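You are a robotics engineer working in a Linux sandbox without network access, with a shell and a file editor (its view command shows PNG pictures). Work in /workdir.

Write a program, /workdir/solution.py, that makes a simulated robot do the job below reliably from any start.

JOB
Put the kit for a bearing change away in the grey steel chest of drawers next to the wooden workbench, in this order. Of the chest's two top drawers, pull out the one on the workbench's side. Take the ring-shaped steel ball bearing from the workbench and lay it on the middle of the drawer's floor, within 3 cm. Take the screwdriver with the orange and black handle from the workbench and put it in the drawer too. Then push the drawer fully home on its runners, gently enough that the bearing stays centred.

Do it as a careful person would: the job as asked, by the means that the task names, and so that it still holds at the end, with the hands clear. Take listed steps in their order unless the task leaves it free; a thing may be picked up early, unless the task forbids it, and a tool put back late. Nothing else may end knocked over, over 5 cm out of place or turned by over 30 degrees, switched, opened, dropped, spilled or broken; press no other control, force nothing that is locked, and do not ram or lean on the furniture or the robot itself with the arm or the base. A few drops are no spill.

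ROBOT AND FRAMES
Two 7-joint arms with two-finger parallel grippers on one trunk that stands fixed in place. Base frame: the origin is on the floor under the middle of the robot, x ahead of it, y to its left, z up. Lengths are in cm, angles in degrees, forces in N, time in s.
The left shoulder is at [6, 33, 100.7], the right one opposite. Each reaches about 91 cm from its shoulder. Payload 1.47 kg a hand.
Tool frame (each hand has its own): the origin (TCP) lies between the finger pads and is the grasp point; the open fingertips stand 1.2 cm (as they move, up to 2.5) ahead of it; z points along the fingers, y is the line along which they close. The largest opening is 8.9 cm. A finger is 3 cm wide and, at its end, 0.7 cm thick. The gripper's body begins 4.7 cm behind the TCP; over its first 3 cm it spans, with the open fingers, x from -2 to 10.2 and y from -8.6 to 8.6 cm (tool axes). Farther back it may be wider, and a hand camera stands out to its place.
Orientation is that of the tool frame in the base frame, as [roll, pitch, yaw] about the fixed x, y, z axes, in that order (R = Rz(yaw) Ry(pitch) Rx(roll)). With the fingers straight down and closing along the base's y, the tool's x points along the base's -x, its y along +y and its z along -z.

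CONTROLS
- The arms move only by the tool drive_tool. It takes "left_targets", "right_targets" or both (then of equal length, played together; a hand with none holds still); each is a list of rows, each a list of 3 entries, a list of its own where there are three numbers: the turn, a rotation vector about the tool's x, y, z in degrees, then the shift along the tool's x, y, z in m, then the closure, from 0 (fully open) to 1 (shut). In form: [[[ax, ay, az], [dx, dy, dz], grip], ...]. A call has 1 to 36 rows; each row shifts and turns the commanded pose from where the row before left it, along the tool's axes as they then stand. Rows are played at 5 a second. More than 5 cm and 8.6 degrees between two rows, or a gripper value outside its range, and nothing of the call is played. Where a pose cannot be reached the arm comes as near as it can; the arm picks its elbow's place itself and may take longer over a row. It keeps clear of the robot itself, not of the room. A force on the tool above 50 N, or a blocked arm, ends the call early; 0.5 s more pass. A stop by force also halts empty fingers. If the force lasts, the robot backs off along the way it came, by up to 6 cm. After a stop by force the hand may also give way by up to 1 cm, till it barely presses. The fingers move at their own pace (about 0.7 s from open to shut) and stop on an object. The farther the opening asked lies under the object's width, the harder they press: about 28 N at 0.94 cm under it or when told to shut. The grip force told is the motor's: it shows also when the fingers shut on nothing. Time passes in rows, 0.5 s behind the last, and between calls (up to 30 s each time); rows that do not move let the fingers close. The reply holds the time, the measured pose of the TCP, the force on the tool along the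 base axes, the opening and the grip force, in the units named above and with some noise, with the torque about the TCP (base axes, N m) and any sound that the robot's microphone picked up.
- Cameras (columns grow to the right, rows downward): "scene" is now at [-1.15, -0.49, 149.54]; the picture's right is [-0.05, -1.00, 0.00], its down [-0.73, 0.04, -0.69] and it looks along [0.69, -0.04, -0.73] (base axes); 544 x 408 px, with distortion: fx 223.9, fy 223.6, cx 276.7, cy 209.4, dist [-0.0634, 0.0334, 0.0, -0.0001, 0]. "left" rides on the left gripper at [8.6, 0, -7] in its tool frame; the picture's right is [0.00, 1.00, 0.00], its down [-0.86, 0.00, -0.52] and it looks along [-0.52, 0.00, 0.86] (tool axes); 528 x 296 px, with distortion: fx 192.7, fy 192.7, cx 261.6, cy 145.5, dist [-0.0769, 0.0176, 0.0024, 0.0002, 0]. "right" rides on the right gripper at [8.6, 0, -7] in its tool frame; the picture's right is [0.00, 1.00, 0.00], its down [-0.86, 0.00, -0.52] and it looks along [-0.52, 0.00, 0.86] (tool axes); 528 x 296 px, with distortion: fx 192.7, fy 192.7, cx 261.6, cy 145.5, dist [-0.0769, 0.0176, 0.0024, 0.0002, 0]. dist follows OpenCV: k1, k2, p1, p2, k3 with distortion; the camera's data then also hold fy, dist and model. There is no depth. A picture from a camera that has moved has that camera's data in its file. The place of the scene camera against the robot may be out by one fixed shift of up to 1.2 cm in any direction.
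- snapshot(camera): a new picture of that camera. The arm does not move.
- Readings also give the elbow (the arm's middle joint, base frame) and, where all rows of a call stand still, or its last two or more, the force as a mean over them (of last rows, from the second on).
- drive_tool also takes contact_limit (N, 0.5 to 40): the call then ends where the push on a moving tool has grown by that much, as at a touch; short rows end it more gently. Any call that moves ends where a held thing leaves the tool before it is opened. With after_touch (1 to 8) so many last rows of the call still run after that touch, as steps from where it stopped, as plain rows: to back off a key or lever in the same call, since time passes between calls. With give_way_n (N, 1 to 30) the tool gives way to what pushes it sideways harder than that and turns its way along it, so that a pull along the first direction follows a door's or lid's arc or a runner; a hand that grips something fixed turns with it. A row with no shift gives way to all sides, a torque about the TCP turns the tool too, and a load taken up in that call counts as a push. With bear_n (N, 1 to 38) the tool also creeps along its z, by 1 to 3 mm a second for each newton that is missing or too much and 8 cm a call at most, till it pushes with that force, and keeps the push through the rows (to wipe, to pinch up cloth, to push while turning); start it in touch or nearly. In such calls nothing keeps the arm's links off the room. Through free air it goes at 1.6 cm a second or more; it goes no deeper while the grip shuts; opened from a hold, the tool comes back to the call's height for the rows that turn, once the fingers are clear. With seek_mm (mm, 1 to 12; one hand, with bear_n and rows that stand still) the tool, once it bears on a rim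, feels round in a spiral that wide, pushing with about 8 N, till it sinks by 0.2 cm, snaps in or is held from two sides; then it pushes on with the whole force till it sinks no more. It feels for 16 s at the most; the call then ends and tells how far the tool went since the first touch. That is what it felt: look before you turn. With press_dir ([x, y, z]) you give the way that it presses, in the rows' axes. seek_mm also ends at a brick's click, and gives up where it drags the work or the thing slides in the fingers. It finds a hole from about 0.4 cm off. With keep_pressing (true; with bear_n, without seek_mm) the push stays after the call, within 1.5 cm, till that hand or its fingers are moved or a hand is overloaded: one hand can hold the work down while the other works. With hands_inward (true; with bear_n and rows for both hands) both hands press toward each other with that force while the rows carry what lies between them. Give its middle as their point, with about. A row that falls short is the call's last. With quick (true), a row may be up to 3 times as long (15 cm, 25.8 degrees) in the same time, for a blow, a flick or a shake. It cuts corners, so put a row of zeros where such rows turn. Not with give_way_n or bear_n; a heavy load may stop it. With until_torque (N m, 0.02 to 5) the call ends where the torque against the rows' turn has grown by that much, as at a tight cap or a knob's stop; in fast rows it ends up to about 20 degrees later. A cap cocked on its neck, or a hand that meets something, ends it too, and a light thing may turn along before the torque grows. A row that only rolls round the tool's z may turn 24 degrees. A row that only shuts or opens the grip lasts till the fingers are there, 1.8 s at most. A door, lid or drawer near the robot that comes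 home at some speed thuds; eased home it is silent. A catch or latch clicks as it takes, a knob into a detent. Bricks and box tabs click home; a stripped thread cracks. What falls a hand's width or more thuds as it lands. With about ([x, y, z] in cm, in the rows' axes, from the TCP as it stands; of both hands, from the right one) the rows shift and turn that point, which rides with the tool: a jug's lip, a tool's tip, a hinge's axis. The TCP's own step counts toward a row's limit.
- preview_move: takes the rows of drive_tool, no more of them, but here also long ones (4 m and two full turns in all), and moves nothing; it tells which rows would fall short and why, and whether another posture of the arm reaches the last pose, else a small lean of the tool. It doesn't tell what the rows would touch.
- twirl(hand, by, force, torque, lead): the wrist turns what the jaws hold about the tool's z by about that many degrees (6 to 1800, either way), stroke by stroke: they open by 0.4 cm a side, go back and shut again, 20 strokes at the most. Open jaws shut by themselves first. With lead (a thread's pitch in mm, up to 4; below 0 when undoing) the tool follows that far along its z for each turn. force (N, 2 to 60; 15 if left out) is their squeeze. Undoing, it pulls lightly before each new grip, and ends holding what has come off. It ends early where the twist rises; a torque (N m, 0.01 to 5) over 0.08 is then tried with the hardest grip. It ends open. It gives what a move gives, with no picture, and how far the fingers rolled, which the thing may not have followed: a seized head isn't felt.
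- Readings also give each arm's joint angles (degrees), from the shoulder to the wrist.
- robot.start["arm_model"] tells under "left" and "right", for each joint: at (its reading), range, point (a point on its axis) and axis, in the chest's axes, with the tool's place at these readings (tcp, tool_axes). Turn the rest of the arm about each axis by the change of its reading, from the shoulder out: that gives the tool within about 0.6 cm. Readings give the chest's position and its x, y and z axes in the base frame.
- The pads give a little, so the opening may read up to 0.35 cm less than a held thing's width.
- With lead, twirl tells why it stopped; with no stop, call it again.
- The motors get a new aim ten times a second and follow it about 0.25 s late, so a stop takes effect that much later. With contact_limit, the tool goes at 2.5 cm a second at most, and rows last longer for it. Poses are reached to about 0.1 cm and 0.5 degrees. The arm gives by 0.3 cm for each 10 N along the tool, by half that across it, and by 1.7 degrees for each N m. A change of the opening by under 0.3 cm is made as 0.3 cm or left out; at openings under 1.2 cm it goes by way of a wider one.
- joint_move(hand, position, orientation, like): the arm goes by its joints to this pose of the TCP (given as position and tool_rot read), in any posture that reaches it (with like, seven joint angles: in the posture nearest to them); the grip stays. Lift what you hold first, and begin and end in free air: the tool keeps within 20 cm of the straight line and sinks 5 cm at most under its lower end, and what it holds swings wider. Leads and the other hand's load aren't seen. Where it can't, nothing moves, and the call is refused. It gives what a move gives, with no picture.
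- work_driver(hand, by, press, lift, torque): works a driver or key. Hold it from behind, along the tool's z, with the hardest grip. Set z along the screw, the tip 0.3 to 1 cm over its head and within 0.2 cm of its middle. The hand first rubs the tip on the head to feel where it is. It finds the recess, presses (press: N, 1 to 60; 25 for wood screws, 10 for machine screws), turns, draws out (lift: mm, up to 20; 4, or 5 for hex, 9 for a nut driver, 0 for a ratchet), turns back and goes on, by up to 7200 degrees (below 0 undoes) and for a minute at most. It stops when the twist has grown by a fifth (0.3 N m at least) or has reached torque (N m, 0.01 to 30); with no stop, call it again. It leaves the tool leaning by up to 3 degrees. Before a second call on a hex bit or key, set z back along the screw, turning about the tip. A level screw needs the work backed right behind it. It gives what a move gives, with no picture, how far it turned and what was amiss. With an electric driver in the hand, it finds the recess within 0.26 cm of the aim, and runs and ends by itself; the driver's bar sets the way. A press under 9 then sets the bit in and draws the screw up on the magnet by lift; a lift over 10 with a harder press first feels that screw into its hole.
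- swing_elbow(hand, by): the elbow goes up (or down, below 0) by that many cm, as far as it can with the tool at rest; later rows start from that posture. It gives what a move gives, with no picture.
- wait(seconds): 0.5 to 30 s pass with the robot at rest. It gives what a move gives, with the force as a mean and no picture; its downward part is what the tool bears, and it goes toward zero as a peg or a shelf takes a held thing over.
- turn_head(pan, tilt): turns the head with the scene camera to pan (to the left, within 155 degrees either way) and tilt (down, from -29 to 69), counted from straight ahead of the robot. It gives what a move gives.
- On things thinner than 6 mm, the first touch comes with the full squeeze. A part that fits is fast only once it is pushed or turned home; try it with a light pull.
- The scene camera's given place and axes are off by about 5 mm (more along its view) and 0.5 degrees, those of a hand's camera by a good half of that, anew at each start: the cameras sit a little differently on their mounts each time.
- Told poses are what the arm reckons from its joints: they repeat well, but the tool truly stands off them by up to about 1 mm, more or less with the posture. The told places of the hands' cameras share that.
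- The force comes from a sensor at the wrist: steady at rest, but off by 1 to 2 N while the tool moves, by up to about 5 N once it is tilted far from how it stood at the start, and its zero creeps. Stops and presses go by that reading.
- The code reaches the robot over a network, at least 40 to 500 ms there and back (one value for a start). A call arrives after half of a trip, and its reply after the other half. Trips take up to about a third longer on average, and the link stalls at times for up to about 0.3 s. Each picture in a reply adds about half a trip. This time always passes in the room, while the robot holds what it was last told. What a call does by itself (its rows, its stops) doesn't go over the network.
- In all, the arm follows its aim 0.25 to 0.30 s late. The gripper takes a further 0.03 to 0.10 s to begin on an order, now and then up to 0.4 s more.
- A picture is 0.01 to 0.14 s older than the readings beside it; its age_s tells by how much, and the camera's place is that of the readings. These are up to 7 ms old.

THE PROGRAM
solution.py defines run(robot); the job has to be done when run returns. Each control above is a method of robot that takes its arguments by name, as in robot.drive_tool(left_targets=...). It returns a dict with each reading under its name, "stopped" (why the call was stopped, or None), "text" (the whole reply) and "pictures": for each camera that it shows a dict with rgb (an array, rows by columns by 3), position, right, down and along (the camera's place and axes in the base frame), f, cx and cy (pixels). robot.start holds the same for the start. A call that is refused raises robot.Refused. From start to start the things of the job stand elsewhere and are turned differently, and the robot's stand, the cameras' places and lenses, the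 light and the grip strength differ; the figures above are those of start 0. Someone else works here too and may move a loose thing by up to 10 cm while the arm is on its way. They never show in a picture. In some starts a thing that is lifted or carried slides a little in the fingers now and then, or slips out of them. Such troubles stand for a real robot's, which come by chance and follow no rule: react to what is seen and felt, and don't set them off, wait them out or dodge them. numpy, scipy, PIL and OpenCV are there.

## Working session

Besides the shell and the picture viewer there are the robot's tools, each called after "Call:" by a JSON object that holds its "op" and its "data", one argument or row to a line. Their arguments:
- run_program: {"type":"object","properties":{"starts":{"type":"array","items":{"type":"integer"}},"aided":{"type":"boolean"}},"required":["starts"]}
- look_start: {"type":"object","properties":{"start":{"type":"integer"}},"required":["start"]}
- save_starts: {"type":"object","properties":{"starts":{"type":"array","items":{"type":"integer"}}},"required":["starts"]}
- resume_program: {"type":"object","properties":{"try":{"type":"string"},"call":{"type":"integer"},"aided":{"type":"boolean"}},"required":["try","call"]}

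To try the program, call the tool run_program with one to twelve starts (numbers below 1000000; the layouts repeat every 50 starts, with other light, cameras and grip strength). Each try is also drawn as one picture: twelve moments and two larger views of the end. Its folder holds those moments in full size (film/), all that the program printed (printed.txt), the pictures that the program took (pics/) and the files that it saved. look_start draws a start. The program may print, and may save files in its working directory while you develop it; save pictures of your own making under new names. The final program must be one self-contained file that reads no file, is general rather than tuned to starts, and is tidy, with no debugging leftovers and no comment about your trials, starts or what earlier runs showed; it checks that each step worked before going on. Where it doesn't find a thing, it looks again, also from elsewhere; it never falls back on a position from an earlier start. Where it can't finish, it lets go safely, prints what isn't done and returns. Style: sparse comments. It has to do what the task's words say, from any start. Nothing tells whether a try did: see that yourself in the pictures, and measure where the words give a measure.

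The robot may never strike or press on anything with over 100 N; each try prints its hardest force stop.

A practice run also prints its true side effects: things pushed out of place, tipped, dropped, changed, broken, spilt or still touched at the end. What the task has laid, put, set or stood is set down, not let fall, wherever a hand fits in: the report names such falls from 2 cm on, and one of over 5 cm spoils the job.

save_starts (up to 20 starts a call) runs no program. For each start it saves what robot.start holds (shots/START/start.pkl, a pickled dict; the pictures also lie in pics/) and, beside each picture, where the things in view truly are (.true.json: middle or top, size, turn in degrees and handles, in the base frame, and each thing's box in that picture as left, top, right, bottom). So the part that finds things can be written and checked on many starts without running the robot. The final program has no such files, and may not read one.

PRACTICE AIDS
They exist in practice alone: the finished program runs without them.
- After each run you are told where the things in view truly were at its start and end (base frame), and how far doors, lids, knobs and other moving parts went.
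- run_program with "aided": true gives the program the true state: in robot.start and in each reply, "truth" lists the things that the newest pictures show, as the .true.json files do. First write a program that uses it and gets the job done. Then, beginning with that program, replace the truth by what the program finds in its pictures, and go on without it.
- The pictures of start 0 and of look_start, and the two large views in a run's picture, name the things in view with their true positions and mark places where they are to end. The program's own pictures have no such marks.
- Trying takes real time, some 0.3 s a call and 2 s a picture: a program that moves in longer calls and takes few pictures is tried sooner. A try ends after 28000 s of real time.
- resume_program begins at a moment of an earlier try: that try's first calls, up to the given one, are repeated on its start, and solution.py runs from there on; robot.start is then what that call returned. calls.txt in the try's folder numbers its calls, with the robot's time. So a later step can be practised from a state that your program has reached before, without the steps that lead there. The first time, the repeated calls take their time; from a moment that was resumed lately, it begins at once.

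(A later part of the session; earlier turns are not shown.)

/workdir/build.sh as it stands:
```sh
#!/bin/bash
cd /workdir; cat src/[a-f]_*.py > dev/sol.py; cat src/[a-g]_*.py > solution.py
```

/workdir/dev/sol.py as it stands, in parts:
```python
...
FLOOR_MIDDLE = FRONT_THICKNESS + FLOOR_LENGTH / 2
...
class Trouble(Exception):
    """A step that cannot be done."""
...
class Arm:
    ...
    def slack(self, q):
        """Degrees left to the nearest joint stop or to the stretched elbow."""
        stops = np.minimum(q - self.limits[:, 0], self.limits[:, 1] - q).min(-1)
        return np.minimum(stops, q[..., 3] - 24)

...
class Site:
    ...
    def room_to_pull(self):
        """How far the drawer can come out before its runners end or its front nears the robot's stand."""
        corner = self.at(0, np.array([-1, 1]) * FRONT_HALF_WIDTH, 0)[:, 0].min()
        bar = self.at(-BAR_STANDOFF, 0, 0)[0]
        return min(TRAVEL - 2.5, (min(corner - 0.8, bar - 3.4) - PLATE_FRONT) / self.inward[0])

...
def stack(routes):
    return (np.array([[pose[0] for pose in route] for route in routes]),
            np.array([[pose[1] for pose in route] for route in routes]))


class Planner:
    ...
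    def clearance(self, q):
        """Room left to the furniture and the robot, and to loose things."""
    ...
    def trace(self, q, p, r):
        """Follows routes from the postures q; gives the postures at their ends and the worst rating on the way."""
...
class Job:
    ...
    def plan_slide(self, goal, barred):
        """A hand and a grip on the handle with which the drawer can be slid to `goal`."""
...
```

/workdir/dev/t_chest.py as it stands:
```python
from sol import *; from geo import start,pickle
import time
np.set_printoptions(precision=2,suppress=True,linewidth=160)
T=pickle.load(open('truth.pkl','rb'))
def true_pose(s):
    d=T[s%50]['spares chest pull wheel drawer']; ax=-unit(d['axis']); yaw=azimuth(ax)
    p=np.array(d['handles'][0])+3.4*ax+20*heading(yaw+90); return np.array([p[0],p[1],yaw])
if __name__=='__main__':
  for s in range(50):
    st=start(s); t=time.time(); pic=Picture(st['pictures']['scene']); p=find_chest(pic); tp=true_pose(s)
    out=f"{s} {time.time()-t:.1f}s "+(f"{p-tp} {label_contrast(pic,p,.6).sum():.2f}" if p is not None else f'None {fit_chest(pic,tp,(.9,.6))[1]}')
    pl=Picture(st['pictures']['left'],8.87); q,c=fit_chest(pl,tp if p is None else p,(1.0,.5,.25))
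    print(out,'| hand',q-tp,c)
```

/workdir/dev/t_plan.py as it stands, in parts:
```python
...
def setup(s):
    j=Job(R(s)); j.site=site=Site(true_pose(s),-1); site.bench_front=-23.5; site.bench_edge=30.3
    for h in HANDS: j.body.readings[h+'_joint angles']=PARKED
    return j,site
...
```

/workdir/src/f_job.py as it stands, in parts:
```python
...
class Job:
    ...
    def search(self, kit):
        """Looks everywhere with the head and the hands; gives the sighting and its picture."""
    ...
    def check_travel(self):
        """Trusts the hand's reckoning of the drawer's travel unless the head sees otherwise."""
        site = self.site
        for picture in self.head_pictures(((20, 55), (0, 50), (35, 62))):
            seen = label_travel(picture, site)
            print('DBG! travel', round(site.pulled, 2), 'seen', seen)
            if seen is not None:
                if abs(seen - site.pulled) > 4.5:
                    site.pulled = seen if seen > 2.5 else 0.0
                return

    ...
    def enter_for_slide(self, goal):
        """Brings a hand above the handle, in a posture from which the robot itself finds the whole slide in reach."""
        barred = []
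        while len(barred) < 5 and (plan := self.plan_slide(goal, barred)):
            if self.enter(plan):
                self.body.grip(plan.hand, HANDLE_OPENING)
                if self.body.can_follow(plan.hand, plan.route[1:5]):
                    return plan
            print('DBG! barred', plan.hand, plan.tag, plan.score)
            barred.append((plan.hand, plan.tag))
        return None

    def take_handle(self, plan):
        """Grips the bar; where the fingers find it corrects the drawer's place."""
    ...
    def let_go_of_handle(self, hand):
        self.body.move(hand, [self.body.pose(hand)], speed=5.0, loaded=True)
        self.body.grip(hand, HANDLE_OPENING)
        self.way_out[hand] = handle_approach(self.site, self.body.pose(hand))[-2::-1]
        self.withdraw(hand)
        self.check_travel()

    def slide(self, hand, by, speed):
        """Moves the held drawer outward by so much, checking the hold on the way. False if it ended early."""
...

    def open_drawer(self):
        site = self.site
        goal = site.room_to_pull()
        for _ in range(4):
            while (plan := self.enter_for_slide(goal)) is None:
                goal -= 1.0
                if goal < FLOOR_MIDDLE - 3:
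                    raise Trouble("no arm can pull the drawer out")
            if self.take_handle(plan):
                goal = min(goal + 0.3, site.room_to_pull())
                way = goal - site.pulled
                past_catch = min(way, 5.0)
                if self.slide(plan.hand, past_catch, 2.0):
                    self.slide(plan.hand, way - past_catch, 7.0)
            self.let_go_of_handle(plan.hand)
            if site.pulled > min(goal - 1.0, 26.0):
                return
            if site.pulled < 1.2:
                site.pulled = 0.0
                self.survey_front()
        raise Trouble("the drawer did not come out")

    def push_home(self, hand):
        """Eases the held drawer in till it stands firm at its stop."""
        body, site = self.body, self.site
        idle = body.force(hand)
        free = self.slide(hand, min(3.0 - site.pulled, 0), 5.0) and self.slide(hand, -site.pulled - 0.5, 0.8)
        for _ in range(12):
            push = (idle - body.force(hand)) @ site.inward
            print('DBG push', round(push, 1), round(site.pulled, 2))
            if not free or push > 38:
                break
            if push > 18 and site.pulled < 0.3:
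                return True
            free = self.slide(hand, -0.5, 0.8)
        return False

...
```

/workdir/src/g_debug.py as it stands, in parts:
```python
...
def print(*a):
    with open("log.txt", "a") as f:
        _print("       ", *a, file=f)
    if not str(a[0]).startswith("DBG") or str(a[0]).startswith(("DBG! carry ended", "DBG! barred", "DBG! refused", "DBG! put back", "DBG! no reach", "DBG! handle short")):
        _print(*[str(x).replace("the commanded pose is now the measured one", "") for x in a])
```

```bash
cd /workdir && grep -n -B12 -A3 "DBG! barred" runs/016_start10/log.txt | cut -c1-330; grep -n -A14 "DBG! bar " runs/016_start10/log.txt | cut -c1-220 | head -24; grep -h "DBG! check\|DBG! front\|DBG! bar \|DBG! travel" runs/016_start*/log.txt | cut -c1-260
```

```text
121- 86 t 170.5 drive_tool l at [ 35.36  29.99 103.01] q [  43  -42  -27  138  -18   81 -155] F [-0.1 -0.2 -0.4] w 8.89
122- 87 t   0.0 snapshot {'camera': 'left'} TRUTH [('ball bearing', [48.6, 30.0, 70.0], -153.0, 0), (' screwdriver', [40.7, 22.2, 70.9], 1.0, 0)]
123-        DBG! check [Sighting(place=array([48.45, 29.76, 69.4 ]), yaw=0.0, score=0.5847610235214233), Sighting(place=array([34.68, 22.06, 69.4 ]), yaw=0.9014849102079268, score=0.7290186633041366)] [48.59 29.98 69.4 ]
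124-        DBG sweep [15.2, 15.2, 15.2]
125- 88 t 172.7 joint_move l at [ 30.21  41.48 115.19] q [  41  -54  -27  121  -25  106 -146] F [-0.2 -0.1 -0.3] w 8.89 like [  41  -55  -27  121  -26  106 -146]
126- 89 t 174.2 joint_move l at [ 17.47  53.65 120.94] q [  39  -67  -27  104  -33  130 -137] F [-0.2 -0.3 -0.4] w 8.89 like [  39  -67  -27  104  -33  130 -137]
127-        DBG sweep [9.1, 3.0, 9.1]
128- 90 t 176.1 joint_move r at [ 31.12 -38.35 130.98] q [ 29 -40   3 106 -46 112 -97] F [-0.2  1.3 -0.8] w 5.81 like [ 30 -40   3 106 -47 112 -97]
129- 91 t 177.9 joint_move r at [ 45.19 -14.34 123.27] q [ 20 -12  33 107 -60  95 -56] F [-0.3  1.2 -0.6] w 5.81 like [ 20 -12  33 107 -60  95 -56]
130- 92 t 179.7 joint_move r at [ 43.73   9.44 104.58] q [ 13  15  60 109 -74  77 -16] F [-0.3  0.2 -0.8] w 5.81 like [ 11  15  62 109 -74  78 -16]
131- 93 t 181.4 joint_move r at [ 27.47  25.89 102.99] q [  2  40  90 110 -85  57  25] F [ 0.1 -0.5 -0.5] w 5.81 like [  2  43  92 110 -88  60  25]
132- 94 t 183.1 drive_tool r at [ 27.49  25.85 102.97] q [  2  40  90 110 -85  57  25] F [ 0.3 -0.6 -0.4] w 2.9
133:        DBG! barred right (33, 30, 1) -5.04718573939706
134-        Stopped: no arm can push the drawer home. Not done: push the drawer home.
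28:        DBG! bar right (33, 30, 1) -5.2 short 0.0 error 0.04 [54.85 29.98  0.  ] 0.0
29- 21 t  39.7 drive_tool r at [46.15 28.06 75.61] q [  18   68   52   87 -116   34   30] F [2.8 0.6 0.2] w 1.01
30-        DBG slide 5.0 4.91 [ 2.8 -0.6  0.2] 1.01
31- 22 t  41.4 drive_tool r at [39.97 28.05 75.62] q [  19   64   53   96 -120   38   39] F [ 2.3  3.5 -0.2] w 1.01
32-        DBG slide 24.5 11.09 [ 2.3 -3.5 -0.2] 1.01
33- 23 t  43.1 drive_tool r at [33.8  28.07 75.59] q [  21   61   55  103 -121   44   46] F [2.5 2.9 0. ] w 1.01
34-        DBG slide 24.5 17.26 [ 2.5 -2.9  0. ] 1.01
35- 24 t  44.9 drive_tool r at [27.74 28.05 75.6 ] q [  25   59   56  108 -121   50   53] F [2.5 3.6 0. ] w 1.01
36-        DBG slide 24.5 23.32 [ 2.5 -3.6  0. ] 1.01
37- 25 t  46.6 drive_tool r at [21.6  28.02 75.62] q [  30   59   58  111 -120   56   58] F [2.2 2.8 1.4] w 1.01
38-        DBG slide 24.5 29.46 [ 2.2 -2.8  1.4] 1.01
39- 26 t  47.5 drive_tool r at [21.6  28.02 75.62] q [  30   59   58  111 -120   56   57] F [ 1.6  3.7 -0.2] w 1.01
40- 27 t  49.5 drive_tool r at [21.57 28.01 75.61] q [  30   59   58  111 -120   56   57] F [-0.3 -0.8 -0.4] w 2.9
41- 28 t  50.4 drive_tool r at [21.37 27.71 75.98] q [  29   58   59  112 -120   56   58] F [ 0.3 -0.6 -0.3] w 2.9 || right hand out of reach, approached as far as the arm can: row 1 (row 1: the arm would meet the robot'
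42- 29 t  61.9 drive_tool r at [ 21.28  27.61 103.04] q [ 11  36  87 109 -83  60  30] F [ 0.1 -0.4 -0.2] w 2.9
        DBG! front [54.81 29.98  0.  ] -0.019205802825857134
        DBG! bar right (33, 30, 1) -5.2 short 0.0 error 0.04 [54.85 29.98  0.  ] 0.0
        DBG! travel 29.46 seen 28.200000000000028
        DBG! check [Sighting(place=array([48.45, 29.76, 69.4 ]), yaw=0.0, score=0.5847610235214233), Sighting(place=array([34.68, 22.06, 69.4 ]), yaw=0.9014849102079268, score=0.7290186633041366)] [48.59 29.98 69.4 ]
        DBG! front [45.56 25.8   0.  ] 45.18690492127468
        DBG! bar left (40, 0, 1) -0.4 short 0.25 error -0.61 [45.13 25.37  0.  ] 0.0
        DBG! travel 20.63 seen 17.200000000000017
        DBG! check [Sighting(place=array([47.12, 27.45, 69.4 ]), yaw=0.0, score=0.615715742111206), Sighting(place=array([50.59, 15.41, 69.4 ]), yaw=166.83559260529393, score=0.8103537316059083)] [46.94 27.19 69.4 ]
        DBG! bar left (40, 0, 1) -0.4 short 0.0 error 0.11 [45.13 25.37  0.  ] 20.52
        DBG! travel -0.09 seen -1.6999999999999988
        DBG! front [69.62 35.18  0.  ] -0.174258694840074
        DBG! bar left (40, -30, 1) -2.2 short 0.01 error 0.14 [69.76 35.18  0.  ] 0.0
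        DBG! travel 31.06 seen 30.900000000000027
        DBG! check [Sighting(place=array([61.61, 35.44, 69.4 ]), yaw=0.0, score=0.5815709829330444), Sighting(place=array([51.59, 24.49, 69.4 ]), yaw=86.78663883286669, score=0.7268171806548414)] [61.9  35.21 69.4 ]
        DBG! bar left (40, -30, 1) -2.1 short -0.04 error 0.01 [69.76 35.18  0.  ] 31.05
        DBG! travel -0.09 seen -0.799999999999998
        DBG! front [50.18 29.88  0.  ] 0.30591655367119897
        DBG! bar right (33, 30, -1) -4.1 short 0.21 error -0.34 [49.84 29.88  0.  ] 0.0
        DBG! travel 26.31 seen 25.600000000000026
        DBG! check [Sighting(place=array([47.22, 29.7 , 69.4 ]), yaw=0.0, score=0.6233915090560913), Sighting(place=array([32.41, 22.13, 69.4 ]), yaw=1.8540631484774508, score=0.7620939057601573)] [46.73 29.86 69.4 ]
        DBG! bar right (33, 30, -1) -3.6 short -0.02 error 0.17 [49.84 29.88  0.  ] 26.13
        DBG! travel -0.03 seen 0.5000000000000031
        DBG! front [45.39 24.74  0.  ] 44.82879415043351
        DBG! bar left (40, 0, 1) -0.5 short 0.06 error 0.28 [45.59 24.94  0.  ] 0.0
        DBG! travel 21.66 seen 21.900000000000023
        DBG! check [Sighting(place=array([46.58, 26.35, 69.4 ]), yaw=0.0, score=0.6655739545822144), Sighting(place=array([39.13, 19.09, 69.4 ]), yaw=-17.219720070881863, score=0.6207555460047346)] [46.68 26.03 69.4 ]
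        DBG! bar left (40, 0, 1) -0.4 short -0.05 error -0.09 [45.59 24.94  0.  ] 21.75
        DBG! travel -0.05 seen -0.1999999999999975
        DBG! front [54.63 25.4   0.  ] 0.3128186140902793
        DBG! bar right (33, 30, 1) -3.6 short 0.03 error 0.16 [54.79 25.4   0.  ] 0.0
        DBG! travel 31.13 seen 28.00000000000003
        DBG! check [Sighting(place=array([46.74, 25.74, 69.4 ]), yaw=0.0, score=0.7727084159851074), Sighting(place=array([32.03, 18.  , 69.4 ]), yaw=-1.2961203352909934, score=0.6867987571557685)] [46.86 25.36 69.4 ]
        DBG! bar right (33, 30, 1) -3.6 short 0.0 error 0.01 [54.79 25.4   0.  ] 31.12
        DBG! travel -0.05 seen -2.3999999999999995
```

View /workdir/runs/016_start10/film.png

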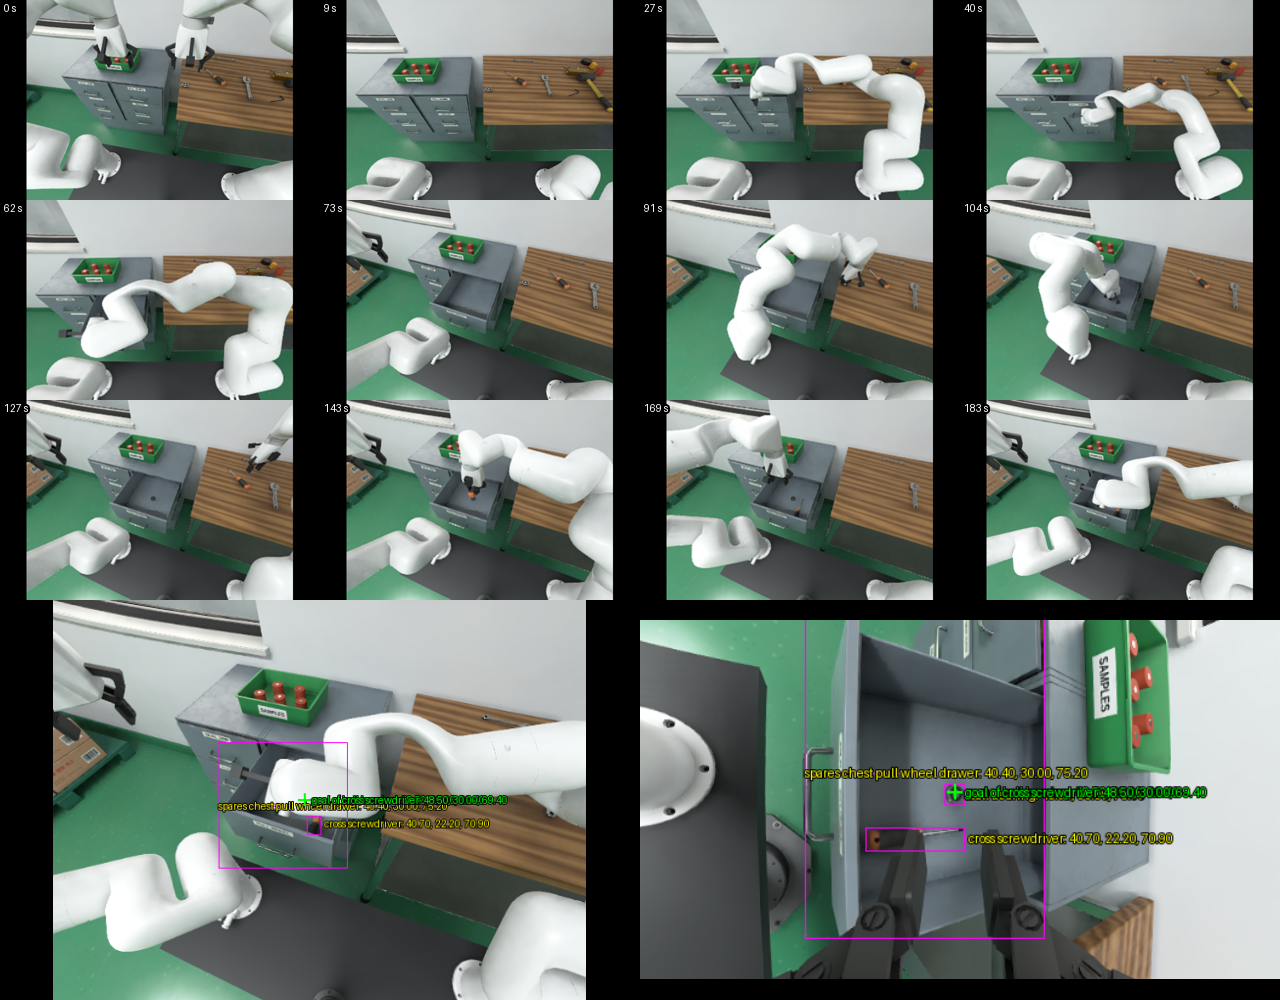

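```bash
cd /workdir/dev && sed -n 42p ../runs/016_start10/log.txt >/dev/null; grep -n "out of reach" ../runs/016_start*/log.txt | cut -c1-420; cat > t_pull.py <<'E'
from t_plan import *
for s in map(int,sys.argv[1:]):
    j,site=setup(s); top=site.room_to_pull(); print(s,'origin',site.origin,round(site.yaw))
    for goal in np.arange(top+1,top-7,-1.0):
        p=j.plan_slide(goal,[])
        if p is None: print('  ',round(goal,1),None); continue
        pl=p.planner; rooms=[]
        q=p.first[None]
        for a,b in zip(p.route,p.route[1:]):
            q,_=pl.trace(q,*stack([[a,b]])); rooms.append(pl.clearance(q)[0][0])
        print('  ',round(goal,1),p.hand,p.tag,round(p.score,1),np.round(rooms,1).tolist(),'slack',pl.arm.slack(q).round())
E
export OMP_NUM_THREADS=1; python3 t_pull.py 0 1 3 10 2 33
```

```text
../runs/016_start10/log.txt:41: 28 t  50.4 drive_tool r at [21.37 27.71 75.98] q [  29   58   59  112 -120   56   58] F [ 0.3 -0.6 -0.3] w 2.9 || right hand out of reach, approached as far as the arm can: row 1 (row 1: the arm would meet the robot's body; short by 1.7 cm and 0.0 degrees)
0 origin [50. 25.  0.] 0
   28.0 right (33, 30, 1) -3.6 [11.5, 3.2, 1.1, 0.9, 2.3, 1.4, 10.4] slack [55.]
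   27.0 right (33, 20, -1) -3.2 [11.3, 3.7, 1.4, 1.3, 2.0, 2.1, 10.6] slack [21.]
   26.0 right (33, 20, -1) -3.2 [11.3, 3.7, 1.4, 1.3, 2.3, 2.7, 11.3] slack [20.]
   25.0 right (33, 20, 1) -2.5 [12.3, 3.7, 1.4, 1.3, 2.3, 1.3, 9.0] slack [60.]
   24.0 right (33, 20, 1) -2.5 [12.3, 3.7, 1.4, 1.3, 3.0, 2.2, 9.3] slack [62.]
   23.0 right (33, 20, 1) -2.5 [12.3, 3.7, 1.4, 1.3, 3.5, 3.0, 9.5] slack [64.]
   22.0 right (33, 20, 1) -2.4 [12.3, 3.7, 1.4, 1.3, 4.0, 3.9, 9.7] slack [66.]
   21.0 right (33, 20, 1) -2.4 [12.3, 3.7, 1.4, 1.7, 4.5, 4.3, 9.5] slack [66.]
1 origin [55. 25.  0.] 0
   32.2 right (33, 30, 1) -3.6 [11.5, 3.2, 1.1, 0.9, 2.6, 1.8, 10.9] slack [55.]
   31.2 right (33, 30, 1) -3.6 [11.5, 3.2, 1.1, 0.9, 3.2, 2.4, 11.1] slack [56.]
   30.2 right (33, 20, 1) -2.8 [12.3, 3.7, 1.4, 1.3, 2.1, 1.1, 9.0] slack [61.]
   29.2 right (33, 20, 1) -2.5 [12.3, 3.7, 1.4, 1.3, 2.9, 2.0, 9.2] slack [63.]
   28.2 right (33, 20, 1) -2.5 [12.3, 3.7, 1.4, 1.3, 3.4, 2.8, 9.5] slack [65.]
   27.2 right (33, 20, 1) -2.4 [12.3, 3.7, 1.4, 1.3, 3.9, 3.7, 9.8] slack [67.]
   26.2 right (33, 20, 1) -2.3 [12.3, 3.7, 1.4, 1.6, 4.4, 4.6, 10.1] slack [68.]
   25.2 right (33, 20, 1) -2.3 [12.3, 3.7, 1.4, 2.1, 4.8, 5.5, 10.4] slack [69.]
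3 origin [50. 30.  0.] 0
   28.0 None
   27.0 right (33, 30, -1) -4.3 [9.2, 3.2, 1.1, 0.6, 3.0, 1.5, 9.0] slack [22.]
   26.0 right (33, 30, -1) -3.6 [9.2, 3.2, 1.1, 0.9, 3.4, 2.2, 9.8] slack [21.]
   25.0 right (33, 30, -1) -3.6 [9.2, 3.2, 1.1, 0.9, 3.6, 2.9, 10.6] slack [20.]
   24.0 right (33, 30, 1) -3.6 [11.5, 3.2, 1.1, 0.9, 1.9, 1.0, 11.4] slack [67.]
   23.0 right (33, 30, 1) -3.6 [11.5, 3.2, 1.1, 0.9, 2.8, 2.0, 12.2] slack [68.]
   22.0 right (33, 30, 1) -3.3 [11.5, 3.2, 1.1, 1.0, 3.7, 2.9, 12.5] slack [68.]
   21.0 right (33, 30, 1) -3.1 [11.5, 3.2, 1.1, 1.4, 4.2, 3.3, 12.0] slack [68.]
10 origin [55. 30.  0.] 0
   32.2 None
   31.2 None
   30.2 None
   29.2 right (33, 30, 1) -5.1 [11.5, 3.2, 0.7, 0.9, 1.7, 0.9, 11.2] slack [71.]
   28.2 right (33, 30, 1) -5.1 [11.5, 3.2, 0.7, 0.9, 2.6, 1.8, 12.1] slack [71.]
   27.2 right (33, 30, 1) -5.1 [11.5, 3.2, 0.7, 1.0, 3.5, 2.8, 12.9] slack [72.]
   26.2 right (33, 20, 1) -3.9 [12.3, 3.7, 1.4, 1.6, 0.7, 3.2, 10.5] slack [77.]
   25.2 right (33, 20, 1) -2.4 [12.3, 3.7, 1.4, 2.1, 1.4, 3.9, 10.9] slack [77.]
2 origin [55. 20.  0.] 0
   32.2 right (33, 20, 1) -2.6 [12.3, 3.7, 1.4, 1.3, 2.9, 2.9, 10.1] slack [56.]
   31.2 right (33, 10, 1) -2.4 [12.8, 3.9, 1.5, 1.5, 1.2, 2.2, 7.6] slack [54.]
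   30.2 right (33, 10, 1) -2.0 [12.8, 3.9, 1.5, 1.5, 1.5, 2.9, 7.8] slack [56.]
   29.2 right (33, 10, 1) -1.9 [12.8, 3.9, 1.5, 1.5, 1.9, 3.6, 8.0] slack [57.]
   28.2 right (33, 10, 1) -1.9 [12.8, 3.9, 1.5, 1.5, 2.3, 4.4, 8.3] slack [59.]
   27.2 right (33, 10, 1) -1.9 [12.8, 3.9, 1.5, 1.5, 1.7, 4.5, 8.1] slack [41.]
   26.2 right (33, 10, 1) -1.9 [12.8, 3.9, 1.5, 1.7, 2.4, 5.0, 8.3] slack [43.]
   25.2 right (33, 10, 1) -1.9 [12.8, 3.9, 1.5, 2.1, 3.1, 5.5, 8.6] slack [46.]
33 origin [50. 20.  0.] 0
   28.0 right (33, 20, 1) -2.6 [12.3, 3.7, 1.4, 1.3, 2.1, 2.1, 4.2] slack [49.]
   27.0 right (33, 20, 1) -2.6 [12.3, 3.7, 1.4, 1.3, 3.0, 3.0, 4.8] slack [48.]
   26.0 right (33, 10, 1) -2.3 [12.8, 3.9, 1.5, 1.5, 1.3, 2.3, 7.7] slack [57.]
   25.0 right (33, 10, 1) -2.0 [12.8, 3.9, 1.5, 1.5, 1.6, 3.0, 7.9] slack [58.]
   24.0 right (33, 10, 1) -2.0 [12.8, 3.9, 1.5, 1.5, 2.0, 3.8, 8.1] slack [60.]
   23.0 right (33, 10, 1) -1.9 [12.8, 3.9, 1.5, 1.5, 1.7, 4.6, 8.1] slack [43.]
   22.0 right (33, 10, 1) -1.9 [12.8, 3.9, 1.5, 1.6, 2.4, 5.1, 8.2] slack [44.]
   21.0 right (33, 10, 1) -1.9 [12.8, 3.9, 1.5, 1.8, 3.1, 5.3, 8.1] slack [44.]
```

```bash
cd /workdir && python3 - <<'E'
def sub(path, old, new):
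    s=open(path).read()
    assert s.count(old)==1,(path,old[:60],s.count(old))
    open(path,'w').write(s.replace(old,new))
def between(path, a, b, new):
    s=open(path).read()
    i=s.index(a); j=s.index(b,i)
    open(path,'w').write(s[:i]+new+s[j:])
F='src/f_job.py'
sub(F,'plan.route[1:5])','plan.route[1:])')
sub(F,'> 4.5:\n                    site.pulled = seen if seen > 2.5','> 6:\n                    site.pulled = seen if seen > 3.5')
between(F,'    def open_drawer(self):','    def push_home','''    def open_drawer(self):
        site = self.site
        goal = site.room_to_pull()
        for nudge in (-1.0, 2.0, -1.0, 0.0):
            # Some reach is kept in hand, so that the bar can be taken again for closing.
            while (plan := self.enter_for_slide(goal + 0.7)) is None:
                goal -= 1.0
                if goal < FLOOR_MIDDLE - 3:
                    raise Trouble("no arm can pull the drawer out")
            taken = self.take_handle(plan)
            if taken:
                goal = min(goal + 0.2, site.room_to_pull())
                way = goal - site.pulled
                past_catch = min(way, 5.0)
                if self.slide(plan.hand, past_catch, 2.0):
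                    self.slide(plan.hand, way - past_catch, 7.0)
            self.let_go_of_handle(plan.hand)
            if site.pulled > min(goal - 1.0, 26.0):
                return
            if site.pulled < 1.2:
                site.pulled = 0.0
                site.origin = site.origin + (not taken) * nudge * site.inward
        raise Trouble("the drawer did not come out")

''')
E
./build.sh; cat > dev/score.py <<'E'
import sys,glob,re,os
# summary of the debug logs of a run
for d in sorted(glob.glob(f'/workdir/runs/{sys.argv[1]}_start*'),key=lambda d:int(d.split('start')[-1])):
    print('==',os.path.basename(d))
    for l in open(d+'/log.txt'):
        if re.search(r'DBG! (bar |plan|carry ended|set|barred|refused|put back|no reach|handle short|travel)|out of reach|heard|Stopped|DBG! look .* None',l):
            print('  ',l.strip().replace('the commanded pose is now the measured one','')[:int(sys.argv[2]) if len(sys.argv)>2 else 150])
E
grep -h -A1 "DBG push" runs/016_start*/log.txt | grep "DBG push" | tr -s ' ' | tr '\n' ';'
```

```text
 DBG push 12.5 -0.08; DBG push 19.6 -0.09; DBG push 15.1 -0.07; DBG push 28.3 -0.09; DBG push 9.1 -0.01; DBG push 13.9 -0.02; DBG push 20.3 -0.03; DBG push 8.1 -0.03; DBG push 17.4 -0.04; DBG push 25.6 -0.05; DBG push 8.1 -0.03; DBG push 14.8 -0.04; DBG push 22.8 -0.05;
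```

Call:
{"op": "run_program", "data": {
  "starts": [10,36,30,26,2,5,40,33],
  "aided": true
}}

```text
start 10: the program ran to its end; ended at 230 s after 128 calls; force stops 0; side effects: none; picture: runs/017_start10/film.png
truly, at the start (base frame, cm): spares chest pull wheel drawer middle [69.9, 30.0, 75.2], slid to 0.0 (shut 0.0, open 33.7); ball bearing middle [57.7, -3.7, 90.6], turned -153.0 degrees; cross screwdriver middle [69.6, -23.2, 91.5], turned 36.0 degrees
truly, at the end (base frame, cm): spares chest pull wheel drawer middle [69.9, 30.0, 75.2], slid to -0.0 (shut 0.0, open 33.7); ball bearing middle [78.0, 30.0, 70.0], turned -168.0 degrees; cross screwdriver middle [70.1, 21.9, 70.9], turned -2.0 degrees
truly, parts that move: spares chest pull wheel drawer slides from 0 (shut) to 337 (open) mm: 0 at the start, 0 to 263.8 on the way, -0 at the end; spares chest relay drawer slides from 0 (shut) to 337 (open) mm: 0 at the start, 0 to 0 on the way, 0 at the end; spares chest coding foil reel drawer slides from 0 (shut) to 337 (open) mm: 0 at the start, 0 to 0 on the way, 0 at the end; spares chest seal jaw drawer slides from 0 (shut) to 337 (open) mm: 0 at the start, 0 to 0 on the way, 0 at the end
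Done: the bearing and the screwdriver are in the drawer, and it is shut.

start 36: the program ran to its end; ended at 313 s after 185 calls; force stops 0; side effects: none; picture: runs/017_start36/film.png
truly, at the start (base frame, cm): spares chest pull wheel drawer middle [69.9, 30.0, 75.2], slid to 0.0 (shut 0.0, open 33.7); ball bearing middle [38.6, -21.5, 90.6], turned -145.0 degrees; cross screwdriver middle [60.1, -8.0, 91.5], turned -26.0 degrees; pull wheel middle [74.0, 41.0, 91.4], turned -90.0 degrees
truly, at the end (base frame, cm): spares chest pull wheel drawer middle [69.9, 30.0, 75.2], slid to -0.0 (shut 0.0, open 33.7); ball bearing middle [77.5, 29.9, 70.0], turned -130.0 degrees; cross screwdriver middle [68.8, 22.3, 70.9], turned 0.0 degrees
truly, parts that move: spares chest pull wheel drawer slides from 0 (shut) to 337 (open) mm: 0 at the start, 0 to 264.9 on the way, -0 at the end; spares chest relay drawer slides from 0 (shut) to 337 (open) mm: 0 at the start, 0 to 0 on the way, 0 at the end; spares chest coding foil reel drawer slides from 0 (shut) to 337 (open) mm: 0 at the start, 0 to 0 on the way, 0 at the end; spares chest seal jaw drawer slides from 0 (shut) to 337 (open) mm: 0 at the start, 0 to 0 on the way, 0 at the end
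DBG! barred right (33, 30, 1) -3.882231778236485
DBG! barred right (33, 30, 1) -3.0986480984085687
DBG! barred right (33, 30, 1) -3.012632264675696
DBG! handle short 0.9713602385062112
DBG! barred right (33, 30, 1) -3.593851092242344
Done: the bearing and the screwdriver are in the drawer, and it is shut.

start 30: the program ran to its end; ended at 204 s after 114 calls; force stops 0; side effects: none; picture: runs/017_start30/film.png
truly, at the start (base frame, cm): spares chest pull wheel drawer middle [64.9, 30.0, 75.2], slid to 0.0 (shut 0.0, open 33.7); ball bearing middle [52.3, -8.5, 90.6], turned 28.0 degrees; cross screwdriver middle [68.5, -6.6, 91.5], turned 22.0 degrees; adjustable spanner middle [50.0, -35.3, 90.8], turned -5.0 degrees
truly, at the end (base frame, cm): spares chest pull wheel drawer middle [64.9, 30.0, 75.2], slid to -0.0 (shut 0.0, open 33.7); ball bearing middle [73.1, 30.9, 70.0], turned 27.0 degrees; cross screwdriver middle [64.2, 23.1, 70.9], turned 2.0 degrees; hex key middle [50.0, -60.0, 90.2], turned -70.0 degrees
truly, parts that move: spares chest pull wheel drawer slides from 0 (shut) to 337 (open) mm: 0 at the start, 0 to 261.4 on the way, -0 at the end; spares chest relay drawer slides from 0 (shut) to 337 (open) mm: 0 at the start, 0 to 0 on the way, 0 at the end; spares chest coding foil reel drawer slides from 0 (shut) to 337 (open) mm: 0 at the start, 0 to 0 on the way, 0 at the end; spares chest seal jaw drawer slides from 0 (shut) to 337 (open) mm: 0 at the start, 0 to 0 on the way, 0 at the end
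Done: the bearing and the screwdriver are in the drawer, and it is shut.

start 26: the program ran to its end; ended at 220 s after 128 calls; force stops 0; side effects: none; picture: runs/017_start26/film.png
truly, at the start (base frame, cm): spares chest pull wheel drawer middle [69.9, 25.0, 75.2], slid to 0.0 (shut 0.0, open 33.7); ball bearing middle [57.2, -17.5, 90.6], turned -27.0 degrees; cross screwdriver middle [74.0, -21.3, 91.5], turned -133.0 degrees
truly, at the end (base frame, cm): spares chest pull wheel drawer middle [69.9, 25.0, 75.2], slid to -0.0 (shut 0.0, open 33.7); ball bearing middle [78.1, 26.4, 70.0], turned -11.0 degrees; cross screwdriver middle [72.8, 19.6, 70.9], turned -30.0 degrees
truly, parts that move: spares chest pull wheel drawer slides from 0 (shut) to 337 (open) mm: 0 at the start, 0 to 305.4 on the way, -0 at the end; spares chest relay drawer slides from 0 (shut) to 337 (open) mm: 0 at the start, 0 to 0 on the way, 0 at the end; spares chest coding foil reel drawer slides from 0 (shut) to 337 (open) mm: 0 at the start, 0 to 0 on the way, 0 at the end; spares chest seal jaw drawer slides from 0 (shut) to 337 (open) mm: 0 at the start, 0 to 0 on the way, 0 at the end
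DBG! barred right (33, 30, 1) -3.682983630682193
DBG! barred left (33, 30, -1) -5.364726166379968
Done: the bearing and the screwdriver are in the drawer, and it is shut.

start 2: the program ran to its end; ended at 199 s after 117 calls; force stops 0; side effects: none; picture: runs/017_start2/film.png
truly, at the start (base frame, cm): spares chest pull wheel drawer middle [69.9, 20.0, 75.2], slid to 0.0 (shut 0.0, open 33.7); ball bearing middle [36.6, -14.1, 90.6], turned -53.0 degrees; cross screwdriver middle [56.2, -26.6, 91.5], turned 7.0 degrees; pull wheel middle [74.0, 31.0, 91.4], turned -90.0 degrees; pull wheel middle [74.0, 40.0, 91.4], turned -90.0 degrees; adjustable spanner middle [55.0, -44.5, 90.8], turned -5.0 degrees
truly, at the end (base frame, cm): spares chest pull wheel drawer middle [69.9, 20.0, 75.2], slid to -0.0 (shut 0.0, open 33.7); ball bearing middle [78.0, 19.4, 70.0], turned -51.0 degrees; cross screwdriver middle [69.5, 27.3, 70.9], turned 1.0 degrees
truly, parts that move: spares chest pull wheel drawer slides from 0 (shut) to 337 (open) mm: 0 at the start, 0 to 308.8 on the way, -0 at the end; spares chest relay drawer slides from 0 (shut) to 337 (open) mm: 0 at the start, 0 to 0 on the way, 0 at the end; spares chest coding foil reel drawer slides from 0 (shut) to 337 (open) mm: 0 at the start, 0 to 0 on the way, 0 at the end
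Done: the bearing and the screwdriver are in the drawer, and it is shut.

start 5: the program ran to its end; ended at 294 s after 161 calls; force stops 0; side effects: none; picture: runs/017_start5/film.png
truly, at the start (base frame, cm): spares chest pull wheel drawer middle [64.9, 25.0, 75.2], slid to 0.0 (shut 0.0, open 33.7); ball bearing middle [58.3, -13.1, 90.6], turned -49.0 degrees; cross screwdriver middle [54.2, -31.8, 91.5], turned -69.0 degrees; pull wheel middle [69.0, 36.0, 91.4], turned -90.0 degrees; pull wheel middle [69.0, 45.0, 91.4], turned -90.0 degrees
truly, at the end (base frame, cm): spares chest pull wheel drawer middle [64.9, 25.0, 75.2], slid to 0.0 (shut 0.0, open 33.7); ball bearing middle [73.2, 26.0, 70.0], turned -50.0 degrees; cross screwdriver middle [59.7, 24.8, 70.2], turned -118.0 degrees
truly, parts that move: spares chest pull wheel drawer slides from 0 (shut) to 337 (open) mm: 0 at the start, 0 to 259.1 on the way, 0 at the end; spares chest relay drawer slides from 0 (shut) to 337 (open) mm: 0 at the start, 0 to 0 on the way, 0 at the end; spares chest coding foil reel drawer slides from 0 (shut) to 337 (open) mm: 0 at the start, 0 to 0 on the way, 0 at the end; spares chest seal jaw drawer slides from 0 (shut) to 337 (open) mm: 0 at the start, 0 to 0 on the way, 0 at the end
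DBG! barred right (33, 30, 1) -3.6720920612506482
DBG! barred right (33, 30, -1) -4.916826838879501
DBG! barred right (33, 20, -1) -4.474462826193897
DBG! barred left (33, 30, -1) -6.364102558251895
DBG! carry ended stopped in row 7 (right hand): the held thing left the tool;  [ 48.61 -17.59  99.48] 0.0
Done: the bearing and the screwdriver are in the drawer, and it is shut.

start 40: the program ran to its end; ended at 183 s after 99 calls; force stops 0; side effects: none; picture: runs/017_start40/film.png
truly, at the start (base frame, cm): spares chest pull wheel drawer middle [56.5, 35.3, 75.2], slid to 0.0 (shut 0.0, open 33.7); ball bearing middle [65.0, -21.7, 90.6], turned 156.0 degrees; cross screwdriver middle [70.1, -5.9, 91.5], turned 85.0 degrees; pull wheel middle [51.6, 46.0, 91.4], turned -45.0 degrees
truly, at the end (base frame, cm): spares chest pull wheel drawer middle [56.5, 35.3, 75.2], slid to -0.0 (shut 0.0, open 33.7); cross screwdriver middle [52.9, 31.8, 70.9], turned 165.0 degrees; pull wheel middle [38.9, 58.7, 91.4], turned -45.0 degrees; pull wheel middle [45.2, 52.3, 91.4], turned -45.0 degrees; pull wheel middle [47.4, 61.5, 91.4], turned -45.0 degrees; sample tote middle [48.1, 55.2, 92.0], turned -45.0 degrees
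truly, parts that move: spares chest pull wheel drawer slides from 0 (shut) to 337 (open) mm: 0 at the start, 0 to 226.7 on the way, -0 at the end; spares chest relay drawer slides from 0 (shut) to 337 (open) mm: 0 at the start, 0 to 0 on the way, 0 at the end; spares chest coding foil reel drawer slides from 0 (shut) to 337 (open) mm: 0 at the start, 0 to 0 on the way, 0 at the end; spares chest seal jaw drawer slides from 0 (shut) to 337 (open) mm: 0 at the start, 0 to 0 on the way, 0 at the end
Done: the bearing and the screwdriver are in the drawer, and it is shut.

start 33: the program ran to its end; ended at 327 s after 203 calls; force stops 0; side effects: none; picture: runs/017_start33/film.png
truly, at the start (base frame, cm): spares chest pull wheel drawer middle [64.9, 20.0, 75.2], slid to 0.0 (shut 0.0, open 33.7); ball bearing middle [53.8, -12.9, 90.6], turned 100.0 degrees; cross screwdriver middle [63.1, -29.1, 91.5], turned -9.0 degrees
truly, at the end (base frame, cm): spares chest pull wheel drawer middle [64.9, 20.0, 75.2], slid to -0.0 (shut 0.0, open 33.7); ball bearing middle [73.5, 19.7, 70.0], turned 130.0 degrees; cross screwdriver middle [64.3, 11.6, 70.9], turned -2.0 degrees
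truly, parts that move: spares chest pull wheel drawer slides from 0 (shut) to 337 (open) mm: 0 at the start, 0 to 260.6 on the way, -0 at the end; spares chest relay drawer slides from 0 (shut) to 337 (open) mm: 0 at the start, 0 to 0 on the way, 0 at the end; spares chest coding foil reel drawer slides from 0 (shut) to 337 (open) mm: 0 at the start, 0 to 0 on the way, 0 at the end; spares chest seal jaw drawer slides from 0 (shut) to 337 (open) mm: 0 at the start, 0 to 0 on the way, 0 at the end
DBG! barred right (33, 20, 1) -2.5923791933355385
DBG! barred right (33, 10, 1) -2.6428769626824917
DBG! barred right (33, 30, 1) -3.166995006285088
DBG! barred right (33, 10, -1) -3.1919060172409255
DBG! barred right (33, 20, -1) -3.331618625111415
DBG! carry ended stopped in row 6 (right hand): the held thing left the tool;  [ 57.86 -22.79  99.44] 0.0
DBG! barred right (33, 10, 1) -1.9630630364868098
Done: the bearing and the screwdriver are in the drawer, and it is shut.
```

```bash
cd /workdir && grep -h "DBG! check\|DBG! front\|DBG! bar \|DBG! survey" runs/017_start{26,5,30,36,40}/log.txt | cut -c1-200; echo; grep -n -A60 "DBG! carry ended" runs/017_start5/log.txt | grep -v joint_move | cut -c1-250 | head -70
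```

```text
        DBG! survey [54.55 25.99  0.  ] 0.7249501523608499 -24.0 30.5 {'ball bearing': Sighting(place=array([ 57.43, -17.08,  90.  ]), yaw=0.0, score=0.44505882263183594), 'screwdriver': Sighting(plac
        DBG! front [54.91 26.42  0.  ] 0.28739594318518724
        DBG! bar right (33, 30, 1) -3.6 short -0.04 error 0.02 [54.92 26.42  0.  ] 0.0
        DBG! check [Sighting(place=array([47.25, 26.66, 69.4 ]), yaw=0.0, score=0.62892746925354), Sighting(place=array([36.83, 22.85, 69.4 ]), yaw=-30.915910299305438, score=0.7087141046536974)] [47.
        DBG! bar right (33, 30, 1) -3.6 short 0.11 error 0.01 [54.92 26.42  0.  ] 30.55
        DBG! survey [51.69 25.45  0.  ] -0.46214187034705345 -24.0 31.0 {'ball bearing': Sighting(place=array([ 59.54, -13.58,  90.  ]), yaw=0.0, score=0.5757113695144653), 'screwdriver': Sighting(pla
        DBG! front [50.19 25.92  0.  ] 0.2479565990762878
        DBG! bar right (33, 20, -1) -3.5 short 0.07 error -0.29 [49.9  25.92  0.  ] 0.0
        DBG! check [Sighting(place=array([47.39, 26.16, 69.4 ]), yaw=0.0, score=0.43492794036865234), Sighting(place=array([36.39, 30.06, 69.4 ]), yaw=-118.37309682632622, score=0.7755102240641125)] [
        DBG! bar right (33, 20, -1) -3.4 short -0.01 error 0.08 [49.9  25.92  0.  ] 25.92
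        DBG! survey [50.3  31.34  0.  ] 0.4115564196492769 -24.5 31.5 {'ball bearing': Sighting(place=array([52.75, -8.26, 90.  ]), yaw=0.0, score=0.5780432224273682), 'screwdriver': Sighting(place=ar
        DBG! front [49.86 30.94  0.  ] 0.3823649657963169
        DBG! bar right (33, 30, -1) -3.9 short -0.01 error 0.06 [49.92 30.94  0.  ] 0.0
        DBG! check [Sighting(place=array([46.41, 30.67, 69.4 ]), yaw=0.0, score=0.609569787979126), Sighting(place=array([31.49, 22.66, 69.4 ]), yaw=1.8525802078802656, score=0.7128075242285713)] [46.
        DBG! bar right (33, 30, -1) -3.9 short -0.03 error 0.06 [49.92 30.94  0.  ] 26.11
        DBG! survey [55.23 30.61  0.  ] 0.653252017098042 -24.0 31.0 {'ball bearing': Sighting(place=array([ 39.4 , -21.89,  90.  ]), yaw=0.0, score=0.6710996627807617), 'screwdriver': Sighting(place=
        DBG! front [55.39 29.98  0.  ] -0.1368472473988574
        DBG! bar right (33, 30, 1) -3.0 short -0.02 error 0.19 [54.59 29.99  0.  ] 0.0
        DBG! check [Sighting(place=array([51.59, 29.81, 69.4 ]), yaw=0.0, score=0.4817211627960205), Sighting(place=array([37.19, 22.46, 69.4 ]), yaw=-0.1183838074924779, score=0.6900816962388636)] [5
        DBG! bar right (33, 30, 1) -3.2 short -0.02 error 0.02 [54.59 29.99  0.  ] 26.4
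        DBG! survey [46.43 24.18  0.  ] 45.37383871416361 -23.5 28.0 {'ball bearing': Sighting(place=array([ 66.35, -22.68,  90.  ]), yaw=0.0, score=0.4102665185928345), 'screwdriver': Sighting(place=
        DBG! front [46.22 24.15  0.  ] 44.87396365942154
        DBG! bar left (40, 0, 1) -0.4 short -0.02 error 0.11 [46.3  24.23  0.  ] 0.0
        DBG! check [Sighting(place=array([46.03, 24.36, 69.4 ]), yaw=0.0, score=0.6416951417922974), Sighting(place=array([41.96, 14.16, 69.4 ]), yaw=164.3195136176322, score=0.6806631581689986)] [46.
        DBG! bar left (40, 0, 1) -0.5 short 0.04 error -0.01 [46.3  24.23  0.  ] 22.66

133:        DBG! carry ended stopped in row 7 (right hand): the held thing left the tool; the commanded pose is now the measured one [ 48.61 -17.59  99.48] 0.0
134- 95 t 176.8 drive_tool r at [ 48.57 -17.62 102.99] q [ 85 -11 -60 112 -10  74  83] F [ 0.   0.  -0.3] w 0.0
135-        DBG sweep [14.9, 14.9, 14.9]
142-102 t 188.4 turn_head {'pan': 0, 'tilt': 50}
143-103 t 189.6 wait
144-104 t   0.0 snapshot {'camera': 'scene'} TRUTH [('ball bearing', [47.3, 26.0, 70.0], -50.0, 0), (' screwdriver', [56.8, -24.6, 90.8], -75.0, 157)]
145-        DBG! search screwdriver Sighting(place=array([ 56.25, -19.5 ,  90.  ]), yaw=-78.38516663915698, score=0.7316307853361145)
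146-        DBG! plan screwdriver right Style(lean=0, flip=180) -0.3 -2.4
147-        DBG sweep [14.9, 14.9, 14.9]
150-107 t 204.7 drive_tool r at [ 56.36 -19.96 103.  ] q [  8   8   7  97  -1  75 -86] F [-0.6  0.   0. ] w 5.8
151-108 t 206.1 drive_tool r at [ 56.34 -19.96 102.45] q [  8   8   7  98  -1  74 -86] F [-0.1 -0.1 -0.1] w 5.8
152-109 t   0.0 snapshot {'camera': 'right'} TRUTH [('ball bearing', [47.3, 26.0, 70.0], -50.0, 0), (' screwdriver', [56.8, -24.6, 90.8], -75.0, 157)]
153-        DBG! look screwdriver 1 Sighting(place=array([ 55.23, -18.89,  90.  ]), yaw=-76.20697667924867, score=0.7575434225706504)
154-110 t 208.2 drive_tool r at [ 55.31 -19.34  95.94] q [  8   8   7 108  -1  64 -88] F [-0.2  0.2 -0.1] w 5.8
155-111 t   0.0 snapshot {'camera': 'right'} TRUTH [('ball bearing', [47.3, 26.0, 70.0], -50.0, 0), (' screwdriver', [56.8, -24.6, 90.8], -75.0, 157)]
156-        DBG! look screwdriver 2 Sighting(place=array([ 55.26, -19.05,  90.  ]), yaw=-76.06401031453368, score=0.7193248127314206)
157-112 t 209.6 drive_tool r at [ 55.34 -19.56  95.97] q [  8   8   7 108  -1  64 -88] F [-0.2 -0.3  0.3] w 5.8
158-113 t 211.7 drive_tool r at [ 55.35 -19.49  92.4 ] q [  3  11  13 111  -3  58 -87] F [-0.2 -0.1  0.4] w 5.8
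159-        DBG! carry -2.1 [12.75 -3.57 71.85]
160-114 t 213.5 drive_tool r at [ 55.38 -19.48  92.6 ] q [  3  10  13 112  -3  58 -87] F [0.7 0.2 2.8] w 3.31
161-        DBG! grip 3.31 [0.7 0.2 2.8]
162-115 t 215.2 drive_tool r at [ 55.35 -19.51  99.54] q [  2   7  14 104  -2  69 -88] F [-0.4  0.1 -1.1] w 3.31
163-116 t 220.9 drive_tool r at [34.82 25.85 99.53] q [ 52  42  23  54 -15  86  10] F [-0.5 -0.1 -0.8] w 3.28
164-117 t 224.4 drive_tool r at [36.52 29.5  75.42] q [ 54  63  19  58 -19  62  12] F [-0.3 -0.1 -0.8] w 3.28
165-118 t 226.1 drive_tool r at [36.49 29.41 73.02] q [ 54  65  19  57 -19  60  12] F [-0.3 -0.2 -0.6] w 3.28
166-119 t 228.0 drive_tool r at [36.52 29.49 72.02] q [ 54  66  18  57 -20  59  12] F [-0.5 -0.3  0.5] w 3.28 STOP stopped in row 6 (right hand): the force on the tool changed by as much as was asked; the commanded pose now lies on the row's line, as
167-        DBG! set [-0.11  0.06  0.17] 3.28 [-0.5 -0.3  0.5]
168-120 t 229.7 drive_tool r at [36.52 29.48 72.02] q [ 54  66  18  57 -20  59  12] F [-0.4  0.   0.2] w 5.76
169-121 t 232.4 drive_tool r at [36.62 29.43 81.86] q [ 54  58  19  55 -18  69  11] F [-0.1 -0.1  0.1] w 5.76
170-122 t   0.0 snapshot {'camera': 'right'} TRUTH [('ball bearing', [47.3, 26.0, 70.0], -50.0, 0), (' screwdriver', [33.8, 24.8, 70.2], -118.0, 157)]
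171-        DBG! placed Sighting(place=array([36.66, 30.28, 69.4 ]), yaw=-118.95507237758869, score=0.7075155305996447) [47.1  25.91 69.4 ]
172-123 t 234.7 drive_tool r at [34.84 25.88 99.57] q [ 53  43  21  53 -14  86  10] F [ 0.  -0.4  0.1] w 5.76
173-124 t 235.6 drive_tool r at [ 34.89  25.93 102.87] q [ 56  46  21  41 -15  94   9] F [-0.2 -0.1 -0.1] w 5.76
174-        DBG sweep [11.6, 10.3, 12.2]
179-        DBG sweep [14.8, 14.8, 14.8]
181-130 t 246.3 drive_tool l at [ 33.92  25.81 102.94] q [  72  -53  -38  138  -30   89 -132] F [-0.4  0.2  0. ] w 8.88
182-131 t   0.0 snapshot {'camera': 'left'} TRUTH [('ball bearing', [47.3, 26.0, 70.0], -50.0, 0), (' screwdriver', [33.8, 24.8, 70.2], -118.0, 157)]
183-        DBG! check [Sighting(place=array([47.39, 26.16, 69.4 ]), yaw=0.0, score=0.43492794036865234), Sighting(place=array([36.39, 30.06, 69.4 ]), yaw=-118.37309682632622, score=0.7755102240641125)] [47.1  25.91 69.4 ]
184-        DBG sweep [14.8, 14.8, 14.8]
186-        DBG sweep [8.3, 4.8, 1.8]
191-137 t 257.3 drive_tool r at [ 25.82  23.03 102.97] q [   5   47   98  109  -85   78 -156] F [ 1.1 -0.4  1.6] w 2.89
192-138 t 259.0 drive_tool r at [17.8 23.  92.1] q [  17   48   87  118  -92   76 -138] F [ 1.  -0.6  1.7] w 2.89
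193-139 t 260.7 drive_tool r at [17.78 22.97 79.15] q [  25   57   71  119 -107   72 -127] F [ 0.8 -0.7  1.6] w 2.89
```

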